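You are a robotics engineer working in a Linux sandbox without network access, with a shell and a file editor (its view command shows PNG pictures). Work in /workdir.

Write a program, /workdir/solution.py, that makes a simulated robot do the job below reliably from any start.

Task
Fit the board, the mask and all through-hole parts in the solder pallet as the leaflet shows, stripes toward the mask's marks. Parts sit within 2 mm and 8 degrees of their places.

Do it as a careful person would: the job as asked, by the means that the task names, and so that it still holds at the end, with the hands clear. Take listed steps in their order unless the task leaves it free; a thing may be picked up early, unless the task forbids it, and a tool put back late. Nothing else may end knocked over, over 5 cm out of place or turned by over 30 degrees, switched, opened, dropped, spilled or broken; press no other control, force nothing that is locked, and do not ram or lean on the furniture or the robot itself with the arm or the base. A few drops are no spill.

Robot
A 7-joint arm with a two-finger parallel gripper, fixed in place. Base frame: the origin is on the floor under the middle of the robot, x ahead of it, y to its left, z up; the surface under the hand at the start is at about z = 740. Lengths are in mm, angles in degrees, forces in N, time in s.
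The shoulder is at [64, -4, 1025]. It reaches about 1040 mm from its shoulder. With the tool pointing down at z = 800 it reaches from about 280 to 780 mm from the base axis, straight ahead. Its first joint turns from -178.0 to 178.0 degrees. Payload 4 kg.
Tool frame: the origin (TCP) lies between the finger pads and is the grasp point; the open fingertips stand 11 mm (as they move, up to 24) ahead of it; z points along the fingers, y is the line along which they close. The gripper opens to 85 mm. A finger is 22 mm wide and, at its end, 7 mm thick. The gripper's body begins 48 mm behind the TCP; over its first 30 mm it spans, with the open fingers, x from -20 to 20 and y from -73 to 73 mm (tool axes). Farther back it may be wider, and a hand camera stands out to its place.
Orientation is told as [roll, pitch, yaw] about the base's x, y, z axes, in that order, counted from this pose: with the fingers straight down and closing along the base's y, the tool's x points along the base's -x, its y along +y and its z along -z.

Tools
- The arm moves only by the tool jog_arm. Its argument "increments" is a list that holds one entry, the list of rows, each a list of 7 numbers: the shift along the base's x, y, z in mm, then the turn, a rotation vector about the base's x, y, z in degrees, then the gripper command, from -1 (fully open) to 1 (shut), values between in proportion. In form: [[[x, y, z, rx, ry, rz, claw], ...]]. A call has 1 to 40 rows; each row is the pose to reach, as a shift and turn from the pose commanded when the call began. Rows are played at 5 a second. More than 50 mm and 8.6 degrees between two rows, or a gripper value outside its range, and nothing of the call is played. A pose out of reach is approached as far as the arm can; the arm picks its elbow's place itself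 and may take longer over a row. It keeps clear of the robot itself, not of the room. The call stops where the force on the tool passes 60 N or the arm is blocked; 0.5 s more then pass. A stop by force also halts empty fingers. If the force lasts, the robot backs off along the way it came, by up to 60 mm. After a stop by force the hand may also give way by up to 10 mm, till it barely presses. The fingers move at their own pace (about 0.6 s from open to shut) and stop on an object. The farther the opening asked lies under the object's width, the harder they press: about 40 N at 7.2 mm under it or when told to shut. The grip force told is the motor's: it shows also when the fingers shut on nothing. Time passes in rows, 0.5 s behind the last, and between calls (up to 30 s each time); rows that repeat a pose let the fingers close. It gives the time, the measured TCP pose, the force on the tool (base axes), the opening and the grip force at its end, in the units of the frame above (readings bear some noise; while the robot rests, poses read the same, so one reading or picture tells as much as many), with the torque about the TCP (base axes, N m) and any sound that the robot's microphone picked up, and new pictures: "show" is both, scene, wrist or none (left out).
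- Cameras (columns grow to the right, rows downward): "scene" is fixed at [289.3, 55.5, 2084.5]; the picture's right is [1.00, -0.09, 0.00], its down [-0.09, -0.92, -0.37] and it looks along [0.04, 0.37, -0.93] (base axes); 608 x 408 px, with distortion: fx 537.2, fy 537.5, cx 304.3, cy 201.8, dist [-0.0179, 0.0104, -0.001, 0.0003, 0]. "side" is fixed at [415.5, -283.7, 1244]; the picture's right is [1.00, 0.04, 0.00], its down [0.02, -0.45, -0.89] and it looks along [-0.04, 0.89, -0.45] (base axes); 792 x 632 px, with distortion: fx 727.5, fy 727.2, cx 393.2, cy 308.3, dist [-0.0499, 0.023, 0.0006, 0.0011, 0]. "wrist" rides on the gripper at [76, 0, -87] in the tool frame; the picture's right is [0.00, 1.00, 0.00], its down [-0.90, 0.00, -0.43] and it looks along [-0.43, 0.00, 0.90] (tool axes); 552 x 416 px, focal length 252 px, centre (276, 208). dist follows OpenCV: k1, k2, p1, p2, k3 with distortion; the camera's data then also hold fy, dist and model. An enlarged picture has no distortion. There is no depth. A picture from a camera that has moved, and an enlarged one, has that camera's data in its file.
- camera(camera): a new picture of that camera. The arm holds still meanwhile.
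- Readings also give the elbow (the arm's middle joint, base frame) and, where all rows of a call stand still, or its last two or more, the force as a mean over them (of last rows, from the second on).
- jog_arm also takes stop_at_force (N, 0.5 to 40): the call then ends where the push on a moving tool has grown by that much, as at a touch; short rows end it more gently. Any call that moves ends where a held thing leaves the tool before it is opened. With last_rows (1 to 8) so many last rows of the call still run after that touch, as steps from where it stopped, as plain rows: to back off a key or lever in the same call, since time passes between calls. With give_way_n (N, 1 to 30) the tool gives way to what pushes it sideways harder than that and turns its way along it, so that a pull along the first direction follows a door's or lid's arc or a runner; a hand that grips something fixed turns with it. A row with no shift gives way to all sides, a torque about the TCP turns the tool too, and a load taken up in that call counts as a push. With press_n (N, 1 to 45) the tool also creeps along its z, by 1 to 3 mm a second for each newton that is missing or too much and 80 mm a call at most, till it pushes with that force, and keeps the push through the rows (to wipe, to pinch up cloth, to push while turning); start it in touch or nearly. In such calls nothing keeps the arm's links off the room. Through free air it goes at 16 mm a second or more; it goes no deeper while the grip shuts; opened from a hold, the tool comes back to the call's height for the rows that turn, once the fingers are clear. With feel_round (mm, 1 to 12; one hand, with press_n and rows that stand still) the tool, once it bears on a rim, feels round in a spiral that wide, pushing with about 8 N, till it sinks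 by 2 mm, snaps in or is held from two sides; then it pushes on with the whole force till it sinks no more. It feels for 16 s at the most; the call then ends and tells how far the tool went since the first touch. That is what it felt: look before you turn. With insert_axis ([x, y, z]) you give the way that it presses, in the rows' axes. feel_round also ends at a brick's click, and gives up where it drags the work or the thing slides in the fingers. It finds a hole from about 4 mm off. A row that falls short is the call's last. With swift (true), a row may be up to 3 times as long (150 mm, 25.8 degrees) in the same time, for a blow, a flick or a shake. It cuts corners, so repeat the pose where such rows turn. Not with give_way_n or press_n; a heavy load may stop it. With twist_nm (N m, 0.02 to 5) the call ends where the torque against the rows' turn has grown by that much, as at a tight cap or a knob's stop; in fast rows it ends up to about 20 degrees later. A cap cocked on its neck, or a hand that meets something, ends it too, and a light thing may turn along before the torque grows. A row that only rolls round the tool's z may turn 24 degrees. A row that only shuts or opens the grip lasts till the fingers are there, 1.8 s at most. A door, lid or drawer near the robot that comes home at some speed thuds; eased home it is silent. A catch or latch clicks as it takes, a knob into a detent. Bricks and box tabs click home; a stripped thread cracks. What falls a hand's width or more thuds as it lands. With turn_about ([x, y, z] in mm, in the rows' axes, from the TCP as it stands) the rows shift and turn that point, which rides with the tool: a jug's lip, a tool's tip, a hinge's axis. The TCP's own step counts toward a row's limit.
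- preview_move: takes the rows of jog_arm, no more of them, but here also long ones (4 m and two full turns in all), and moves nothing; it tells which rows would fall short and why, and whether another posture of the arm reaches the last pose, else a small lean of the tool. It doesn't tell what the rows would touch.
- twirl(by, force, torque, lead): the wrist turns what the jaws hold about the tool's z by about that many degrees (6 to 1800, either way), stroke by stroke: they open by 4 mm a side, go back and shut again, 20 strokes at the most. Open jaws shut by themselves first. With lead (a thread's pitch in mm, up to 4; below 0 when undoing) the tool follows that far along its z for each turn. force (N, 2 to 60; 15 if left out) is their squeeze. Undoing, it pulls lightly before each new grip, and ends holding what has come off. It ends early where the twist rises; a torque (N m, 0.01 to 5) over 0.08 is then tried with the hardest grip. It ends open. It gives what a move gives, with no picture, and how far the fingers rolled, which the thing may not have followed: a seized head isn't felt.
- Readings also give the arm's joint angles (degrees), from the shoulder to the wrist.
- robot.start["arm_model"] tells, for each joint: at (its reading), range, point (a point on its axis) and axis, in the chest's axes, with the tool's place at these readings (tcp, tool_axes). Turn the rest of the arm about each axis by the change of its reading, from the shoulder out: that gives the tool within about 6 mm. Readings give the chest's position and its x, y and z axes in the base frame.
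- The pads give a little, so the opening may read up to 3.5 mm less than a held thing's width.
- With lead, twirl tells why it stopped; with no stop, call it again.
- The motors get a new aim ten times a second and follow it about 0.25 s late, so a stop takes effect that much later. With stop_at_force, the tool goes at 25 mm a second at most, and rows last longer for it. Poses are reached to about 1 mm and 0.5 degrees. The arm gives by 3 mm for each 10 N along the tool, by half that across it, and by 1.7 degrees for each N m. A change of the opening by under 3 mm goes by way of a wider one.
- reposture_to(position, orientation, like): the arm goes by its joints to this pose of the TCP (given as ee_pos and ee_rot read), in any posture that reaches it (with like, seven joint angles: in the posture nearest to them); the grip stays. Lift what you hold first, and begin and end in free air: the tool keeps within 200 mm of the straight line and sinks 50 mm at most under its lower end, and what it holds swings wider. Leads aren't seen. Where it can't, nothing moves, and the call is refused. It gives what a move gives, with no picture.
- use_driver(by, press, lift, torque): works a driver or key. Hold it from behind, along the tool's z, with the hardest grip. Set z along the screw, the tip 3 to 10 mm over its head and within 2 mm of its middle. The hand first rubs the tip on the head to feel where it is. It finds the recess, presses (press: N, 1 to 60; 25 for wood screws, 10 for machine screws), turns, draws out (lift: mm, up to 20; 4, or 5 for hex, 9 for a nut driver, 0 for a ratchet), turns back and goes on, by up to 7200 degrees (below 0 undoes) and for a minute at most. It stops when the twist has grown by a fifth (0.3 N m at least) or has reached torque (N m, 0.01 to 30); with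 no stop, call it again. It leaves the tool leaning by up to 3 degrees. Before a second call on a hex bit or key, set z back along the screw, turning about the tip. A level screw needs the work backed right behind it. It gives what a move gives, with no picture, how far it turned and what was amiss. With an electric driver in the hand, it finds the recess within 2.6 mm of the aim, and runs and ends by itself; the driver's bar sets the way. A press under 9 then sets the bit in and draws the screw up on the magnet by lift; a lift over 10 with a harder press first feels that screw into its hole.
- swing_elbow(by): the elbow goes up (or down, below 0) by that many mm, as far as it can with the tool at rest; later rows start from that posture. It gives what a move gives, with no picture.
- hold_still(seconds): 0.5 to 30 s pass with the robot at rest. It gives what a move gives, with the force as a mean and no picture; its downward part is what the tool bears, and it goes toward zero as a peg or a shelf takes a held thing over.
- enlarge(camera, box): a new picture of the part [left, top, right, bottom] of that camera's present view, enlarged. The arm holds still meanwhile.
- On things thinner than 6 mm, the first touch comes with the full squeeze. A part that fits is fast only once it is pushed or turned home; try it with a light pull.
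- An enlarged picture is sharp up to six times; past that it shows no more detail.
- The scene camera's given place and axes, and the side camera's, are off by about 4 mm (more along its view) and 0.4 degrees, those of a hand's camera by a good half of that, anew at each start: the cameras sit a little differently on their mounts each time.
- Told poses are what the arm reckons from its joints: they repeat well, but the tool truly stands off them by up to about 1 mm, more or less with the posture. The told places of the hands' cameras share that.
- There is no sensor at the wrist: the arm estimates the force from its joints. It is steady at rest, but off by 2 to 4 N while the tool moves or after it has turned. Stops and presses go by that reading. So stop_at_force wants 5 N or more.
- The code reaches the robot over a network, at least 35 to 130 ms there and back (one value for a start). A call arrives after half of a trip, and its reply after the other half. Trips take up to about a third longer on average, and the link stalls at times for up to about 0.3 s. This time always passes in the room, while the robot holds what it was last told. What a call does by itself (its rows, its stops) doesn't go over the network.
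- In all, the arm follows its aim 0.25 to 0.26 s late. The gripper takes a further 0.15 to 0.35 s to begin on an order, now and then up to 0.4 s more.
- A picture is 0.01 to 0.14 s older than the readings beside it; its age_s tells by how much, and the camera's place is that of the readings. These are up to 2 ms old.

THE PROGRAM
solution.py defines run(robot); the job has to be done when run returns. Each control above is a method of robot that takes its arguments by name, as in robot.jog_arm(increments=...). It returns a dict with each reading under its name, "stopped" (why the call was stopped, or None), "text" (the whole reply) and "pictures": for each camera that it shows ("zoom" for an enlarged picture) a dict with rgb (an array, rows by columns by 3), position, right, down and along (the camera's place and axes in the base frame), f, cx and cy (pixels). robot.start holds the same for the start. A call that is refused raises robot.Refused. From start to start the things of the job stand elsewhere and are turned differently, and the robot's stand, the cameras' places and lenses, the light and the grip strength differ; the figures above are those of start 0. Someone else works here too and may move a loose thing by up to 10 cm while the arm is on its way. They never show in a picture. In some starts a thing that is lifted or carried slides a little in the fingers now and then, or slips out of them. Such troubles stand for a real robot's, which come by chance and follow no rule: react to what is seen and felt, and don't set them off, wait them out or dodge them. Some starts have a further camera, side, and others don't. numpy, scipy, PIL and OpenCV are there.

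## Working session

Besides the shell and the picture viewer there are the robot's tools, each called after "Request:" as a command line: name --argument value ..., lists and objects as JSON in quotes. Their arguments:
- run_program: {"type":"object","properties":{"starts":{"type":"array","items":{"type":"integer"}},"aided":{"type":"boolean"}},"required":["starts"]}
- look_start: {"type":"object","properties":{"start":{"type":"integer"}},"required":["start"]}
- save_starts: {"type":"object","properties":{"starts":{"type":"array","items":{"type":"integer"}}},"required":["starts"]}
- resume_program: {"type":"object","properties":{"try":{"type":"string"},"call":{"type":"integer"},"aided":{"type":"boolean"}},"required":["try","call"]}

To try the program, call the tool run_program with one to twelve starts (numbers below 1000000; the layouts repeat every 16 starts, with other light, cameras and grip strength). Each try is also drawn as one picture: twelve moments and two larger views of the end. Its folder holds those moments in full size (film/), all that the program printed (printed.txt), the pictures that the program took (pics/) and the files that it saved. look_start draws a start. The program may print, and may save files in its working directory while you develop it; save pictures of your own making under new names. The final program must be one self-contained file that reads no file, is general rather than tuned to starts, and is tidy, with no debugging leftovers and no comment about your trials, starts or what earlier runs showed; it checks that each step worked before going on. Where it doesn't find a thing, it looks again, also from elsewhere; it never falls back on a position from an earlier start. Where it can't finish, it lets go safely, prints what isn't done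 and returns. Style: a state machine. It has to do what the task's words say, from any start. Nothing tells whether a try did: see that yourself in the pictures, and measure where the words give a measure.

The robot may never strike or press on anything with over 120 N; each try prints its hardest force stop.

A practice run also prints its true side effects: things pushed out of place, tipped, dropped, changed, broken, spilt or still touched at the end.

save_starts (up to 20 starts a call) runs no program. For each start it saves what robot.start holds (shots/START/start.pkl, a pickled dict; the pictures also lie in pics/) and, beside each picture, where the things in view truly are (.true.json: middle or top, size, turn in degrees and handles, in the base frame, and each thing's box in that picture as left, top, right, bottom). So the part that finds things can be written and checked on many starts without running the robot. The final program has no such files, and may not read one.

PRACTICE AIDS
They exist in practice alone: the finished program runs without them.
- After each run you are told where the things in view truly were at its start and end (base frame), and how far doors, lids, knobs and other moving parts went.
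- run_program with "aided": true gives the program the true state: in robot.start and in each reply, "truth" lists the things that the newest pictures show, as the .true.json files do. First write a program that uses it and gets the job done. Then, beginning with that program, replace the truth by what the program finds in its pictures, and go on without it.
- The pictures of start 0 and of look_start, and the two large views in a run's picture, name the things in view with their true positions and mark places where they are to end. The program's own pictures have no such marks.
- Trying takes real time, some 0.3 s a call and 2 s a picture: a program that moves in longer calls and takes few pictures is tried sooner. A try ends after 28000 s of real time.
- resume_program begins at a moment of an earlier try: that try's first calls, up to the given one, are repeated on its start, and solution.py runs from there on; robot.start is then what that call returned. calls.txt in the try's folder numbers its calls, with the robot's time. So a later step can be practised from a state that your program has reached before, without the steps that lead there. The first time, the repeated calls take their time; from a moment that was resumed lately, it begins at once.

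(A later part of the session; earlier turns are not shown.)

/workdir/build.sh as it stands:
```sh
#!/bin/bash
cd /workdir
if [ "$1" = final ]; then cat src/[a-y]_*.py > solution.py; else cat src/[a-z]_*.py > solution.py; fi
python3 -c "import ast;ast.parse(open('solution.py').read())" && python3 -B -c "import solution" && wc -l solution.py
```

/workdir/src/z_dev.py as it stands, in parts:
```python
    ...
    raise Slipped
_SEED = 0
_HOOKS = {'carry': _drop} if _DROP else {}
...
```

```bash
cd /workdir && cat src/d_arm.py src/e_grips.py
```

```text
# ---------------------------------------------------------------- the arm

SHOULDER = np.array([60.0, 0, 1025])
UPPER_ARM, FOREARM, WRIST = 421.0, 314.0, 310.0


class Slipped(Exception):
    """The held thing has left the fingers."""


class Blocked(Exception):
    """The arm did not get where it was sent."""


def wrist_from_shoulder(tool):
    return tool[:3, 3] - WRIST * tool[:3, 2] - SHOULDER


def stretch(tool):
    return norm(wrist_from_shoulder(tool))


def wrist_turn(tool):
    """Roughly the last joint's angle; it is 0 with the camera on the side away from the robot."""
    return wrapped(yaw_of(tool @ DOWN) - bearing(wrist_from_shoulder(tool)) + 180)


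def wrist_bend(tool):
    """How far the tool is bent down from the forearm's line; near 0 the wrist may flip over."""
    wrist, span = wrist_from_shoulder(tool), stretch(tool)
    fold = np.arccos(np.clip((span ** 2 + FOREARM ** 2 - UPPER_ARM ** 2) / (2 * span * FOREARM), -1, 1))
    dip = np.arctan2(-tool[2, 2], tool[:3, 2] @ heading(bearing(wrist)))
    return np.degrees(dip - fold + np.arcsin(wrist[2] / span))


def tool_pose(place, twist, lean):
    return pose(place, lean) @ pose(turn=twist * Z) @ DOWN


def twist_and_lean(tool):
    twist = yaw_of(tool @ DOWN)
    return twist, turn_of(tool @ DOWN @ pose(turn=-twist * Z))


class Arm:
    """Moves the tool to poses in the base frame, works the fingers and takes pictures."""

    def __init__(self, robot):
        self.robot = robot
        self.read(robot.start)
        self.aim, self.free_moves = self.tool, 1
        self.opening = OPEN
        self.load, self.struck = None, False
        self.lens = robot.start["pictures"]["wrist"]
        self.mount = inverse(self.tool) @ camera_pose(self.lens)
        self.mount_error = np.eye(4)

    def read(self, reply):
        turn = Rotation.from_euler("xyz", reply["ee_rot"], degrees=True).as_rotvec(degrees=True)
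        self.tool = pose(reply["ee_pos"], turn) @ DOWN
        self.width, self.force = reply["width"], np.array(reply["force"], float)
        self.joints = reply["joint angles"]

    def play(self, poses, guard=None):
        """Sends the tool through the poses; tells whether that went without a stop."""
        options = {"stop_at_force": guard} if guard else {}
        claw = np.clip(1 - 2 * self.opening / OPEN, -1, 1)
        for first in range(0, len(poses), 22):
            batch = poses[first:first + 22]
            rows = [np.r_[(p - self.aim)[:3, 3], turn_of(p @ inverse(self.aim)), claw].tolist() for p in batch]
            reply = self.robot.jog_arm(increments=[rows], **options)
            self.read(reply)
            self.aim = batch[-1]
            distance, angle = apart(self.aim, self.tool)
            self.struck = bool(reply["stopped"])
            stopped = self.struck or distance > 7 or angle > 3
            if stopped:
                self.aim, self.free_moves = self.tool, 0
            if self.load is not None and self.width < 4:
                raise Slipped
            if stopped:
                return False
        return True

    def settle(self):
        """Draws the reckoned aim toward the reading; the two agree on average in free air."""
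        self.free_moves = min(self.free_moves + 1, 5)
        self.aim = between(self.aim, self.tool, 1 / self.free_moves)

    def slide(self, target, step=20, guard=None):
        """Goes straight to the pose; tells whether that went without a stop."""
        distance, angle = apart(self.aim, target)
        n = int(max(distance / step, angle / 6)) + 1
        return self.play([between(self.aim, target, min(i / n, 1)) for i in range(1, n + 3)], guard)

    def lower(self, target, step=5, guard=14):
        """Goes straight to the pose until something resists; tells whether it got there."""
        idle = self.force
        for _ in range(3):
            if self.slide(target, step, guard):
                return True
            if norm(self.force - idle) > guard / 2:
                break
        return False

    def feel_in(self):
        """Presses lightly downward and feels round until the held thing sinks."""
        self.read(self.robot.jog_arm(increments=[[[0, 0, 0, 0, 0, 0, 1]] * 2],
                                     press_n=10, feel_round=2.5, insert_axis=[0, 0, -1]))
        self.aim, self.free_moves = self.tool, 0

    def cleared(self, tool):
        """The pose, raised as far as hand and load need to pass over everything on the bench."""
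        points = hand_skin(20) if self.load is None else np.vstack([hand_skin(20), self.load])
        return raised(tool, max(0, CLEAR - apply(tool, points)[:, 2].min()))

    def hover(self, tool):
        """The cleared pose from which the open fingers come in squarely to this one."""
        up = Z - tool[:3, 1] * tool[2, 1]
        return pose(up / up[2] * (self.cleared(tool) - tool)[2, 3]) @ tool

    def travel(self, target):
        """Goes up, across and down to the pose; where the joints don't follow, in another posture."""
        for attempt in range(3):
            distance, angle = apart(self.cleared(self.aim), self.cleared(target))
            near = distance < 30 and angle < 25
            twisted = abs(self.joints[4]) > 100 or abs(self.joints[2]) > (50 if self.load is None else 80)
            if attempt == 2 or twisted and not near:
                self.unwind()
            if attempt == 2:
                self.reposture(raised(self.cleared(target), 80))
            if self.play(self.route(target, near or attempt == 2)):
                return self.settle()
            if self.struck:
                break
        raise Blocked

    def route(self, target, near):
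        """The poses on the way; unless the target is near, the hand turns the way that the last joint allows."""
        start, end = self.cleared(self.aim), self.cleared(target)
        (twist, lean), (last_twist, last_lean) = twist_and_lean(start), twist_and_lean(end)
        sweep = wrapped(bearing(wrist_from_shoulder(end)) - bearing(wrist_from_shoulder(start)))
        turn = 0 if near else wrist_turn(end) - self.joints[6] + sweep
        turn += wrapped(last_twist - twist - turn)
        step = 45 if self.load is None else 30
        n = int(1.5 * max(apart(start, end)[0] / step, np.hypot(turn, norm(last_lean - lean)) / 7.5)) + 1
        poses = self.plumb(self.aim, start)
        for part in np.arange(1, n + 1) / n:
            part = part * part * (3 - 2 * part)
            place = (start + part * (end - start))[:3, 3]
            poses.append(self.cleared(tool_pose(place, twist + part * turn, lean + part * (last_lean - lean))))
        return poses + self.plumb(end, target) + [target] * 3

    @staticmethod
    def plumb(a, b):
        n = int(np.ceil(apart(a, b)[0] / 15))
        return [between(a, b, (i + 1) / n) for i in range(n)]

    def withdraw(self):
        """Lifts the empty hand over everything; the fingers then open wide with the next move."""
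        if apart(self.cleared(self.aim), self.aim)[0] > 3:
            self.slide(self.cleared(self.aim), 8)
        self.opening = OPEN

    def unwind(self):
        """Rises and takes the arm back to its usual posture, with the elbow up."""
        direction = bearing(self.tool[:3, 3] - SHOULDER)
        self.slide(self.cleared(self.aim), 8)
        self.slide(pose(100 * Z - 40 * heading(direction)) @ self.aim)
        self.reposture(tool_pose(SHOULDER + 420 * heading(direction), direction - 180, (0, 0, 0)))

    def reposture(self, tool):
        like = [bearing(wrist_from_shoulder(tool)), 20, 0, 90, 0, wrist_bend(tool), wrist_turn(tool)]
        angles = Rotation.from_matrix((tool @ DOWN)[:3, :3]).as_euler("xyz", degrees=True)
        self.read(self.robot.reposture_to(position=tool[:3, 3].tolist(), orientation=angles.tolist(),
                                          like=np.array(like).tolist()))
        self.aim, self.free_moves = self.tool, 1

    def park(self, direction):
        """Draws the hand back from the bench; its camera then looks over the bench."""
        self.travel(tool_pose(470 * heading(direction) + (BENCH_HEIGHT + 260) * Z, direction - 50, (0, 0, 0)))

    def set_fingers(self, opening):
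        self.opening, self.load = opening, None
        self.play([self.aim] * 4)

    def vantage(self, point, distance, swing=0, lean=20, sideways=0):
        """A pose from which the wrist camera sees the point, leaning outward as suits the arm."""
        out = bearing(point - SHOULDER)
        sight = apply(self.mount, distance * unit(np.array([0, -0.26, 1])))
        for angle in sorted(range(-30, 75, 5), key=lambda angle: abs(angle - lean)):
            tool = tool_pose(point, out - 180 + swing, angle * heading(out - 90) + sideways * heading(out))
            tool = self.cleared(tool @ pose(-sight))
            if stretch(tool) < 695 and wrist_bend(tool) > 15:
                break
        return tool

    def look(self, point=None, zoom=3):
        """The wrist camera's view, enlarged around the point if one is given."""
        if point is None:
            picture = self.robot.camera(camera="wrist")["pictures"]["wrist"]
        else:
            seen = apply(inverse(self.tool @ self.mount), point)
            size = np.array(self.lens["rgb"].shape[1::-1])
            half = size / zoom / 2
            middle = (self.lens["cx"], self.lens["cy"]) + self.lens["f"] * seen[:2] / seen[2]
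            middle = np.clip(middle, half, size - half)
            box = np.r_[middle - half, middle + half].round().astype(int).tolist()
            picture = self.robot.enlarge(camera="wrist", box=box)["pictures"]["zoom"]
        hand = hand_shape(round(self.width + 1))
        return View(picture, camera_pose(picture) @ self.mount_error, [(hand, self.tool)])

    def overview(self):
        rows, columns = self.robot.start["pictures"]["scene"]["rgb"].shape[:2]
        picture = self.robot.enlarge(camera="scene", box=[0, 0, columns, rows])["pictures"]["zoom"]
        return View(picture, camera_pose(picture))


# ---------------------------------------------------------------- choosing a grip

LET_GO, ROOM = 4, 2.4


@dataclass(eq=False)
class Berth:
    """A place to put a thing: its pose on a plate, how deep it is sunk there, and the cost of the detour."""
    plate: "Thing"
    on_plate: np.ndarray
    sunk: float
    detour: float

    @property
    def at(self):
        return self.plate.at @ self.on_plate


@dataclass
class Grip:
    """The tool's pose in a thing's frame, the width held and the opening to come in with."""
    tool: np.ndarray
    width: int
    opening: int


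def squared(at, shape, tool):
    """A thing's pose once the closing pads have turned it square and pushed it to their middle."""
    pivot, across = apply(at, shape.handle[0]), tool[:3, 1]
    if abs(across @ at[:3, 2]) > 0.7:
        return at
    closing = bearing(across @ at[:3, :3])
    side = at[:3, :3] @ heading(closing if shape.round else closing - wrapped(closing, 90))
    return pose(across * dot(tool[:3, 3] - pivot, across)) @ turned(at, np.degrees(np.cross(side, across)), pivot)


def hand_clearance(tool, openings, obstacles):
    return min(clearance(apply(tool, hand_skin(opening)), obstacles) for opening in openings)


def letting_go(tool, width, obstacles):
    """The gap left when the fingers open, and the pose for that: a little toward the freer side."""
    options = []
    for side in (0, -1, 1):
        shifted = tool @ pose(side * Y)
        options.append((min(hand_clearance(shifted, [width + LET_GO], obstacles), ROOM), shifted))
        if options[0][0] > 1:
            break
    return max(options, key=lambda option: round(option[0], 1))


def intrusion(tool, fence):
    """How far the hand reaches over ground where something stands that isn't known, from 0 to 1."""
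    marks = apply(tool, [(85, 0, -104), (0, 0, -120), (0, 0, -250), (0, 55, -70), (0, -55, -70)])
    return 1 - norm(marks[:, None, :2] - fence[:, :2]).min(initial=35) / 35


def awkwardness(tool, fence):
    """A cost for leaning, twisting and stretching the arm; endless where the pose won't do."""
    lean, turn, span = tilt_of(tool @ DOWN), abs(wrist_turn(tool)), max(stretch(tool), stretch(raised(tool, 55)))
    if lean > 68 or turn > 140 or not 330 < span < 722:
        return np.inf
    strains = lean / 120, turn / 500, max(span - 670, 0) / 100, np.clip(15 - wrist_bend(tool), 0, 30) / 70
    return lean / 1000 + norm(strains) ** 2 + 3 * intrusion(tool, fence) ** 2


def closings(shape, at):
    """The ways to pinch a thing: a frame whose y is the closing line, the width, points to cover, a cost."""
    middle, half, is_round = shape.handle
    core = lattice(*[np.linspace(-0.95, 0.95, n) for n in (7, 7, 21)]) * half
    first = bearing(at[2]) + 90 if is_round and 5 < tilt_of(at) < 175 else 0
    for angle in first + np.arange(0, 360, 30 if is_round else 90):
        width = 2 * (half[0] if is_round else abs(heading(angle) @ half))
        lever = abs(middle @ heading(angle + 90))
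        yield pose(middle, (angle - 90) * Z), round(width), core * (Z if is_round else 1), lever / 100
    for angle in (-90, 90):
        yield pose(shape.middle - PIN / 2 * Z, angle * X), round(shape.size[2] + PIN), core, 1.5


def possible_grips(shape, at, goal, sunk, fence):
    """Grips, as (merit, tool pose, width), that suit the arm at both of the thing's poses."""
    places = lattice(spread(16, 4), [0], spread(14, 1))
    found = []
    for closing, width, core, drawback in closings(shape, at):
        slopes = [abs((m @ closing)[2, 1]) for m in (at, goal)]
        if max(slopes) > 0.6:
            continue
        back = pose(-fingertip(width) * Z)
        for pitch in range(-180, 180, 5):
            frame = closing @ pose(turn=pitch * Y) @ DOWN
            if max((m @ frame)[2, 2] for m in (at, goal)) > -0.3:
                continue
            cost = drawback + norm(slopes) ** 2 + sum(awkwardness(m @ frame @ back, fence) for m in (at, goal))
            if cost == np.inf:
                continue
            inside = core @ frame[:3, :3] - places[:, None]
            held = ((abs(inside[..., 0]) < 10.5) & (inside[..., 2] < -0.5)).mean(1)
            merit = -0.12 / np.clip(held, 0.01, 0.65) - cost - abs(places[:, 0]) / 150
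            tips = apply(frame, places[:, None] + (11 * X, -11 * X))
            usable = held > 0.15
            for m, floor in ((at, 0), (goal, sunk)):
                usable &= apply(m, tips)[..., 2].min(1) > apply(m, shape.spots[:, :3])[:, 2].min() + floor + 1.2
            found += [(merit[i], frame @ pose(places[i]) @ back, width) for i in np.flatnonzero(usable)]
    return sorted(found, key=lambda entry: -entry[0])


def choose_grip(shape, at, berths, obstacles, fence):
    """The best grip for a thing, and the berth to take it to; both are None if no grip will do.

    A berth that is a detour counts only if a further move leads on from it.
    """
    rooms = {}

    def room(tool, width, play):
        key = tool.tobytes(), play
        if key not in rooms:
            rooms[key] = min(hand_clearance(at @ tool, [width, width + 2 * play], obstacles), ROOM)
        return rooms[key]

    def grip_for(berth, to_beat):
        grip = None
        for merit, tool, width in possible_grips(shape, at, berth.at, berth.sunk, fence):
            if merit - berth.detour <= to_beat:
                break
            if room(tool, width, 2) <= 0.5:
                continue
            gap = letting_go(berth.at @ tool, width, obstacles)[0]
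            if gap < -0.6 or shape.distance(apply(tool, hand_skin(width + LET_GO))).min() < 1.4:
                continue
            for play in (6, 4, 3, 2):
                spare = room(tool, width, play)
                total = merit - berth.detour - 0.12 * (2 * ROOM - spare - gap) - 0.005 * (6 - play) ** 2
                if spare > 0.5 and total > to_beat:
                    grip, to_beat = Grip(tool, width, width + 2 * play), total
                if spare == ROOM:
                    break
        return grip, to_beat

    best, best_merit = (None, None), -np.inf
    for berth in berths:
        if -berth.detour > best_merit:
            grip, merit = grip_for(berth, best_merit)
            onward = [other for other in berths if other.detour <= berth.detour - 1]
            if grip and (not onward or choose_grip(shape, berth.at, onward, obstacles, fence)[0]):
                best, best_merit = (grip, berth), merit
    return best


def choose_berth(held, width, planned, berths, obstacles, fence):
    """The berth that suits a thing best, as it has come to sit in the fingers."""
    def cost(berth):
        tool = berth.at @ inverse(held)
        strain = awkwardness(tool, fence)
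        if strain == np.inf or letting_go(tool, width, obstacles)[0] < -2:
            return np.inf
        return berth.detour + strain / 2 + 0.1 * (berth is not planned)

    return min([planned, *berths], key=cost)
```

```bash
cd /workdir && cat src/f_bench.py; cat ed.py; cat lg.sh; cat idn.py; cat mv.py; ls
```

```text
# ---------------------------------------------------------------- where the things are

FLAT, LOOSE = (3, 3, 0.1, 0.03, 0.03, 3), (3, 3, 3, 2, 2, 3)
COARSE, FINE = (5, 3, 2, 1.3, 0.9, 0.7), (1.8, 1.2, 0.8, 0.6)
MATCH = 0.5


@dataclass(eq=False)
class Thing:
    """seat is its place in the pallet's frame, slot that in the tray's, at its last known pose."""
    name: str
    shape: Shape
    seat: np.ndarray = None
    slot: np.ndarray = None
    at: np.ndarray = None
    fitted: bool = False
    in_tray: bool = False

    @property
    def middle(self):
        return apply(self.at, self.shape.middle)

    @property
    def is_part(self):
        return self.slot is not None


def farthest_shift(shape, a, b):
    corners = shape.middle + lattice(*[(-0.5, 0.5)] * 3) * shape.size
    return norm(apply(a, corners) - apply(b, corners)).max()


class Bench:
    """Finds the things and keeps track of them."""

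    def __init__(self, arm):
        self.arm = arm
        floor = PALLET_TOP + BOARD_TOP
        self.pallet = Thing("pallet", PLATES["pallet"], np.eye(4), fitted=True)
        self.board = Thing("board", PLATES["board"], pose(PALLET_TOP * Z))
        self.mask = Thing("mask", PLATES["mask"], pose(floor * Z))
        self.tray = Thing("tray", PLATES["tray"])
        self.parts = [Thing(kind, PARTS[kind], pose((*window, floor)), pose((*slot, TRAY_TOP)), in_tray=True)
                      for kind, slot, window in LEAFLET]
        self.plates = [self.pallet, self.board, self.mask, self.tray]
        self.things = self.plates + self.parts
        self.fence = np.zeros((0, 3))

    def besides(self, *left_out):
        return [(t.shape, t.at) for t in self.things if t.at is not None and t not in left_out]

    def note(self, plate, at):
        """Takes a plate's new pose, and with it that of all that sits with it."""
        move = np.eye(4) if plate.at is None else at @ inverse(plate.at)
        for thing in self.things:
            if plate.fitted and thing.fitted and thing is not plate:
                thing.at = move @ thing.at
            if plate is self.tray and thing.in_tray:
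                thing.at = at @ thing.slot
        plate.at = at

    def berths(self, thing):
        """A thing's own place, then places to stand or lay it so as to grip it anew."""
        shape, sunk = thing.shape, MASK_TOP * thing.is_part
        yield Berth(self.pallet, thing.seat, sunk, 0)
        if not thing.is_part:
            return
        spots = [thing.slot[:3, 3], self.parts[0].slot[:3, 3]]
        if len(shape.pins) == 4:
            for spot, yaw in product(spots, range(0, 360, 45)):
                yield Berth(self.tray, pose(spot + PIN * Z, (yaw + 20) * Z), 0, 1 + abs(wrapped(yaw + 20)) / 900)
        else:
            yield Berth(self.pallet, thing.seat @ pose(turn=180 * Z), sunk, 1)
            for yaw in (0, 180):
                yield Berth(self.tray, thing.slot @ pose(turn=yaw * Z), 0, 1.1)
        for yaw in range(30, 360 * shape.round, 30):
            yield Berth(self.pallet, thing.seat @ pose(PIN * Z, yaw * Z), sunk, 1.5)
        outward = heading(bearing(thing.middle - SHOULDER))
        upmost = pose(turn=-bearing((Z + 0.1 * outward) @ thing.at[:3, :3]) * shape.round * Z)
        for spot, yaw, side in product(spots, (-120, -90, -60, 60, 90, 120), resting_turns(shape)[2:]):
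            lying = pose(turn=yaw * Z) @ side @ upmost @ pose(-shape.middle)
            yield Berth(self.tray, pose(spot - apply(lying, shape.spots[:, :3])[:, 2].min() * Z) @ lying, 0, 3)

    def fence_off(self, view):
        """Notes the ground behind the pallet that isn't bare bench: the leaflet stands there."""
        xs, ys = spread(450, 10), np.arange(120, 420, 10)
        ground = apply(pose(self.pallet.at[:3, 3], (bearing(self.pallet.middle) - 90) * Z), lattice(xs, ys, [0]))
        seen = vivid(view.colours(ground))
        bare = norm(seen - vivid(toned(BENCH))) < 0.35
        taken = view.shows(ground) & (norm(seen - np.median(seen[bare] if bare.any() else seen, 0)) > 0.2)
        for shape, at in self.besides():
            taken &= shape.distance(apply(inverse(at), ground)) > 35
        taken = cv2.morphologyEx(taken.reshape(len(xs), len(ys)).astype(np.uint8), cv2.MORPH_OPEN, disc(1))
        self.fence = ground[taken.ravel() > 0]

    def spot(self, plate, view):
        around = np.r_[self.centre_of(view), BENCH_HEIGHT]
        at, score = match_plate(view, plate.shape, around, 650, range(0, 360, 8), 8)
        return at if score > 0.55 else None

    @staticmethod
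    def centre_of(view):
        along = view.camera[:3, 2]
        return (view.eye + along * (BENCH_HEIGHT - view.eye[2]) / along[2])[:2]

    def sightings(self, plate):
        """Rough poses of a plate: the last one known, then those seen with the arm in other places."""
        if plate.at is not None:
            yield plate.at
        for direction in (None, 15, 80, 50):
            if direction is not None:
                self.arm.park(direction)
            for look in (self.arm.overview, self.arm.look):
                at = self.spot(plate, look())
                if at is not None:
                    yield at

    def view_of(self, at, distance=235):
        swing = wrapped(yaw_of(at) + 90 - bearing(at[:3, 3] - SHOULDER), 180)
        self.arm.travel(self.arm.vantage(at[:3, 3], distance, swing))
        return self.arm.look()

    def recognise(self, plate, view, rough, flips=(0, 180), left_out=None):
        """A plate's pose within a hand's width of a rough one, or None."""
        others = self.besides(plate, left_out)
        options = []
        for flip in flips:
            at, score = match_plate(view, plate.shape, rough[:3, 3], 130, yaw_of(rough) + flip + spread(45, 5), 4)
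            at, score = match_plate(view, plate.shape, at[:3, 3], 10, yaw_of(at) + spread(4, 1), 2)
            shifts = lattice(spread(9, 1.5), spread(9, 1.5), spread(15, 2.5)) @ (X, Y, unit(view.eye - at[:3, 3]))
            poses = [at @ pose(turn=yaw * Z) for yaw in spread(3, 0.75)]
            at = best_poses([view], plate.shape, poses, shifts, others, 1)[0]
            at, share = fit([view], plate.shape, at, LOOSE, COARSE[2:], others)
            striped = stripe_turned(view, plate.shape, at, others)
            if striped is None or striped is at:
                options.append((share + score, share, at))
        _, share, at = max(options, key=lambda option: option[0], default=(0, 0, None))
        return at if share > MATCH else None

    def locate_plate(self, plate):
        for rough in self.sightings(plate):
            for _ in range(3):
                view = self.view_of(rough)
                at = self.recognise(plate, view, rough)
                if at is None or tilt_of(at) > 3:
                    if plate in (self.board, self.mask) and self.identify(plate, rough[:3, 3]):
                        return True
                    break
                if apart(at, rough)[0] < 30:
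                    self.note(plate, self.steadied(plate, view, at))
                    return True
                rough = levelled(at, rough[2, 3])
        return False

    def views_of(self, point, distance, zoom=None):
        """Views of a point from four sides, as far as the arm can get there."""
        arm, views = self.arm, []
        for lean, sideways in ((20, -32), (-10, 0), (20, 32), (40, 0)):
            tools = [arm.vantage(point, distance, 0, lean + more, sideways) for more in (0, 15, 30, 45)]
            tools = [tool for tool in tools if intrusion(tool, self.fence) == 0 and 330 < stretch(tool) < 700]
            if tools:
                arm.travel(tools[0])
                views.append(arm.look(point, zoom) if zoom else arm.look())
        return views

    def identify(self, thing, place):
        """Takes the pose of a thing that lies anyhow at this place; tells whether it is there."""
        shape, others = thing.shape, self.besides(thing)
        views = self.views_of(place, *((190, 2.8) if thing.is_part else (270, 1.3)))
        if len(views) < 2:
            return False
        at, share, merit = find_pose(views, shape, place, others, [] if thing.at is None else [thing.at])
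        if share < MATCH or merit < 0.25:
            return False
        striped = stripe_turned(max(views, key=lambda view: unit(view.eye - place) @ at[:3, 2]), shape, at, others)
        thing.at = at if striped is None else striped
        return True

    def search(self, thing):
        """Looks for a thing where it was last seen, then farther and farther afield."""
        others, last = self.besides(thing), (self.pallet if thing.at is None else thing).middle
        rings = [last + 260 * heading(bearing(last - SHOULDER) + angle) for angle in (-90, 90, -30, 30, 180)]
        for centre in (last, self.tray.middle, self.pallet.middle, *rings):
            centre = np.r_[centre[:2], BENCH_HEIGHT]
            places = centre + lattice(spread(240, 4), spread(240, 4), [8, 16, 24, 32, 42])
            votes = np.zeros(len(places))
            for view in self.views_of(centre, 320):
                votes += Clues(view, thing.shape, centre, others).near(places)
            for _ in range(3):
                place = places[votes.argmax()]
                if votes.max() > 0.2 and self.identify(thing, place):
                    return True
                votes[norm((places - place)[:, :2]) < 0.6 * norm(thing.shape.size)] = 0
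        return False

    def steadied(self, plate, view, at):
        """The pose fitted again as a level one, unless the plate clearly lies aslant."""
        if tilt_of(at) > 1.5:
            return at
        return fit([view], plate.shape, levelled(at), (3, 3, 3, 0.01, 0.01, 3), FINE, self.besides(plate))[0]

    def calibrate(self):
        """Measures how the wrist camera sits, by looking at the pallet from all round."""
        arm, pallet, sights = self.arm, self.pallet, []
        for swing, lean, sideways in ((0, 0, 0), (100, 0, 0), (40, 20, -25), (-40, 20, 25), (-100, 0, 0)):
            arm.travel(arm.vantage(pallet.middle, 235, swing, lean, sideways))
            view = arm.look()
            at = self.recognise(pallet, view, pallet.at, (0,))
            if at is None or apart(at, pallet.at)[0] > 20:
                return False
            sights.append((view, at))
        error, at, misfit = mount_error(sights, pallet.shape, levelled(pallet.at, BENCH_HEIGHT))
        if misfit > 1.2:
            return False
        arm.mount_error = arm.mount_error @ error
        self.note(pallet, at)
        return True

    def track_pallet(self, view, held=None):
        """Takes the pallet's pose anew from a view and a closer one; tells whether it was seen."""
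        guide = self.mask if self.mask.fitted else self.pallet
        others = self.besides(guide, held)
        at, share = fit([view], guide.shape, guide.at, FLAT, COARSE[1:], others)
        if share < MATCH:
            at = self.recognise(guide, view, guide.at, (0,), held)
            if at is None:
                return False
        close = self.arm.look(at[:3, 3], 2)
        close.screens = view.screens
        at, share = fit([view, close], guide.shape, levelled(at, guide.at[2, 3]), FLAT, FINE, others)
        self.note(guide, levelled(at))
        return share > MATCH

    def track_tray(self, view):
        """Takes the tray's pose anew from a view; tells whether it was seen."""
        tray = self.tray
        at, share = fit([view], tray.shape, tray.at, FLAT, COARSE[1:], self.besides(tray))
        if share > MATCH:
            self.note(tray, at)
        return share > MATCH

    def confirm(self, thing):
        """Takes the pose of a resting thing anew from where the arm is; tells whether it is still there."""
        shape, others = thing.shape, self.besides(thing)
        view = self.arm.look(thing.middle if thing.is_part else None)
        starts = [thing.at] + best_poses([view], shape, [thing.at], lattice(spread(6, 0.4), spread(6, 0.4), [0]), others, 1)
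        fits = [fit([view], shape, start, (3, 3, 0.1, 0.1, 0.1, 4), reaches, others)
                for start, reaches in zip(starts, (COARSE[1:], FINE))]
        at, share = max(fits, key=lambda result: result[1])
        if share < MATCH:
            return False
        striped = stripe_turned(view, shape, at, others) if tilt_of(at) < 30 else None
        thing.at = at if striped is None else striped
        return True

    def in_hand(self, thing, wide, expected, in_doubt):
        """The pose of the held thing. As a rule it can only have sunk between the pads; where that
        doesn't explain the picture, or in doubt, it may also have shifted and turned between them.
        """
        shape, tool = thing.shape, self.arm.tool
        pivot = apply(expected, shape.handle[0])
        close = self.arm.look(pivot) if thing.is_part else wide
        plumb = pose(turn=(bearing(tool[:3, 1]) - 90) * Z)
        sinking, sliding = (0.02, 1, 3, shape.wobble, 0.1, 0.5), (1, 1, 3, shape.wobble, 3, 0.5)

        def best(starts, freedom):
            fits = [fit([close], shape, start, freedom, FINE, axes=plumb) for start in starts]
            return max(((at, share, share + close.likeness(shape, at) - sum(apart(at, expected)) / 150)
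                        for at, share in fits), key=lambda result: result[2])

        at, share, merit = best([raised(expected, -sunk) for sunk in range(-4, 12, 2)],
                                sinking if thing.is_part else sliding)
        if share < 0.6 or in_doubt:
            angles = spread(40, 4) if thing.is_part else spread(15, 1)
            poses = [turned(expected, angle * tool[:3, 1], pivot) for angle in angles]
            shifts = lattice(spread(9, 0.9), [0], spread(11, 0.9)) @ plumb[:3, :3].T
            other = best([at] + best_poses([wide], shape, poses, shifts, (), 8), sliding)
            if other[1] > MATCH and other[2] > merit + (0.03 if in_doubt else 0.15):
                at = other[0]
        striped = stripe_turned(close, shape, at) if tilt_of(at) < 45 else None
        return at if striped is None else striped

    def seat_of(self, thing):
        return self.pallet.at @ thing.seat

    def is_seated(self, thing, at):
        seat = self.seat_of(thing)
        if not thing.is_part:
            return farthest_shift(thing.shape, at, seat) < 2.2
        distance, angle = apart(at @ pose(thing.shape.middle), seat @ pose(thing.shape.middle))
        return distance < 1.8 and angle < 7

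    def sits(self, part, views):
        """Whether the views show a part down in its window with its stripe the right way."""
        seat, others = self.seat_of(part), self.besides(part)
        starts = seat, raised(seat, PIN), seat @ pose(2 * part.shape.middle, 180 * X)
        fits = [fit(views, part.shape, start, (0.1, 0.1, 3, 0.5, 0.5, 3), FINE, others) for start in starts]
        at, share = max(fits, key=lambda result: edges_explained(views, part.shape, *result, others))
        striped = [m for m in (stripe_turned(view, part.shape, at, others) for view in views) if m is not None]
        return share > MATCH and any(self.is_seated(part, m) for m in striped)
import glob
def F(f): return glob.glob(f'/workdir/src/{f}_*.py')[0]
def sub(f,a,b):
    f=F(f); s=open(f).read(); assert s.count(a)==1,(f,a,s.count(a)); open(f,'w').write(s.replace(a,b))
def cut(f,a,b,new):
    f=F(f); s=open(f).read(); assert s.count(a)==1,(f,a,s.count(a)); i=s.index(a); j=s.index(b,i+1) if b else len(s); open(f,'w').write(s[:i]+new+s[j:])
#!/bin/bash
# lg.sh run.start from to [grep -v pattern]
r=${1%%.*}; s=${1##*.}; [ "$r" = "$1" ] && s='*'
awk -v a=$2 -v b=$3 '$1>=a && $1<=b' /workdir/runs/$(printf %03d $r)_start$s/log.txt | grep -Ev "${4:-match_plate|stripe_turned|  fit |CHOOSE}" | tr -s ' ' | cut -c1-230
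from dev import *
def truth_near(r,n,name,p):
    ts=[t for k,kw,x in r.rec[max(n-8,0):n+1] if not isinstance(x,str) for t in x.get('truth') or [] if name.split()[0] in t['name']]
    return min(ts,key=lambda t:norm(np.array(t['centre'])-p),default=None)
if __name__=='__main__':
  for k in sys.argv[1:]:
    r=Run(k)
    for l in r.log:
        m=re.search(r'== \w+ (\d+) ',l)
        if m: step=m[1]
        m=re.match(r'\s*(\d+)\s+find_pose (.*?) = .*\], (.*)\)',l)
        if m:
            at=r.pose(l); sh={**PARTS,**PLATES}[m[2]]; c=apply(at,sh.middle-1.9*Z if m[2] in PARTS else 14*Z); t=truth_near(r,int(m[1]),m[2],c)
            print(k,m[1],step,m[2][:6],m[3],f'tilt {tilt_of(at):.0f} z{c[2]:.0f}', *((f"| {t['tilt']} d",(c-t['centre']).round(0).astype(int),f"yaw {wrapped(yaw_of(at)-t['yaw']):.0f}"*(t['tilt']<30)) if t and norm(c-t['centre'])<40 else ()))
        if re.search(r'(confirm|sits|track_\w+).*False|BACK_OFF|REFUSED',l): print('      ',' '.join(l.split())[:60])
from idn import *
for k in sys.argv[1:]:
    r=Run(k); s=''
    for l in r.log:
        n=int(l.split()[0]) if l.strip()[:1].isdigit() else 0
        m=re.search(r'== \w+ (\d+) (.*) t ',l)
        if m: step,name=m[1],m[2]
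        if 'choose_grip' in l and 'Berth' in l: plan=re.search(r'(\d+ \d+), Berth (\S+)',l).groups()
        if ' in_hand' in l:
            sh={**PARTS,**PLATES}[name]; at=r.pose(l); c=apply(at,sh.middle-1.9*Z if name in PARTS else 14*Z); T=r.view(n).tool
            t=min([t for t in r.rec[n][2].get('truth',[]) if name.split()[0] in t['name']],key=lambda t:norm(c-t['centre']),default=None)
            sl=np.array([float(x) for q in re.findall(r'\[([^\]]*)\]',l)[2:4] for x in q.split()])
            s+=f' [{n} l{tilt_of(T@DOWN)*np.sign(T[2,0]):.0f} t{wrist_turn(T):.0f} sl{sl.round(0).astype(int)}'.replace('  ',' ')+(f" tilt{tilt_of(at):.0f}/{t['tilt']} d{(c-t['centre']).round().astype(int)} y{wrapped(yaw_of(at)-t['yaw'],180):.0f}" if t and norm(c-t['centre'])<20 else '')+']'
        if 'choose_berth' in l and re.search(r'Berth (\S+)',l)[1]!=plan[1]: s+=' ->'+re.search(r'Berth (\S+)',l)[1]
        if 'height_left' in l and not s.endswith(l.split()[-1]): s+=' '+l.split()[-1]
        if 'COAX' in l: s+=' C'
        if 'RELEASE' in l:
            if 'C' in s or float(plan[1]) or re.search(r' l-?[3-6]\d',s): print(k,step,name[:5],*plan,s)
            s=''
base.py
build.sh
dev.py
ed.py
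idn.py
lg.sh
m1.py
m2.py
m3.py
m4.py
m5.py
m6.py
meas.py
mont.py
mp.py
mv.py
pics
runs
sh.py
shots
slides.py
solution.py
src
src_v1
start0
t1.py
t10.py
t11.py
t12.py
t13.py
t14.py
t15.py
t2.py
t3.py
t4.py
t5.py
t6.py
t7.py
t8.py
t9.py
tune.py
v
```

```bash
cd /workdir && sed -i 's/^_SEED = 0/_SEED = 1/' src/z_dev.py && ./build.sh
```

```text
1906 solution.py
```

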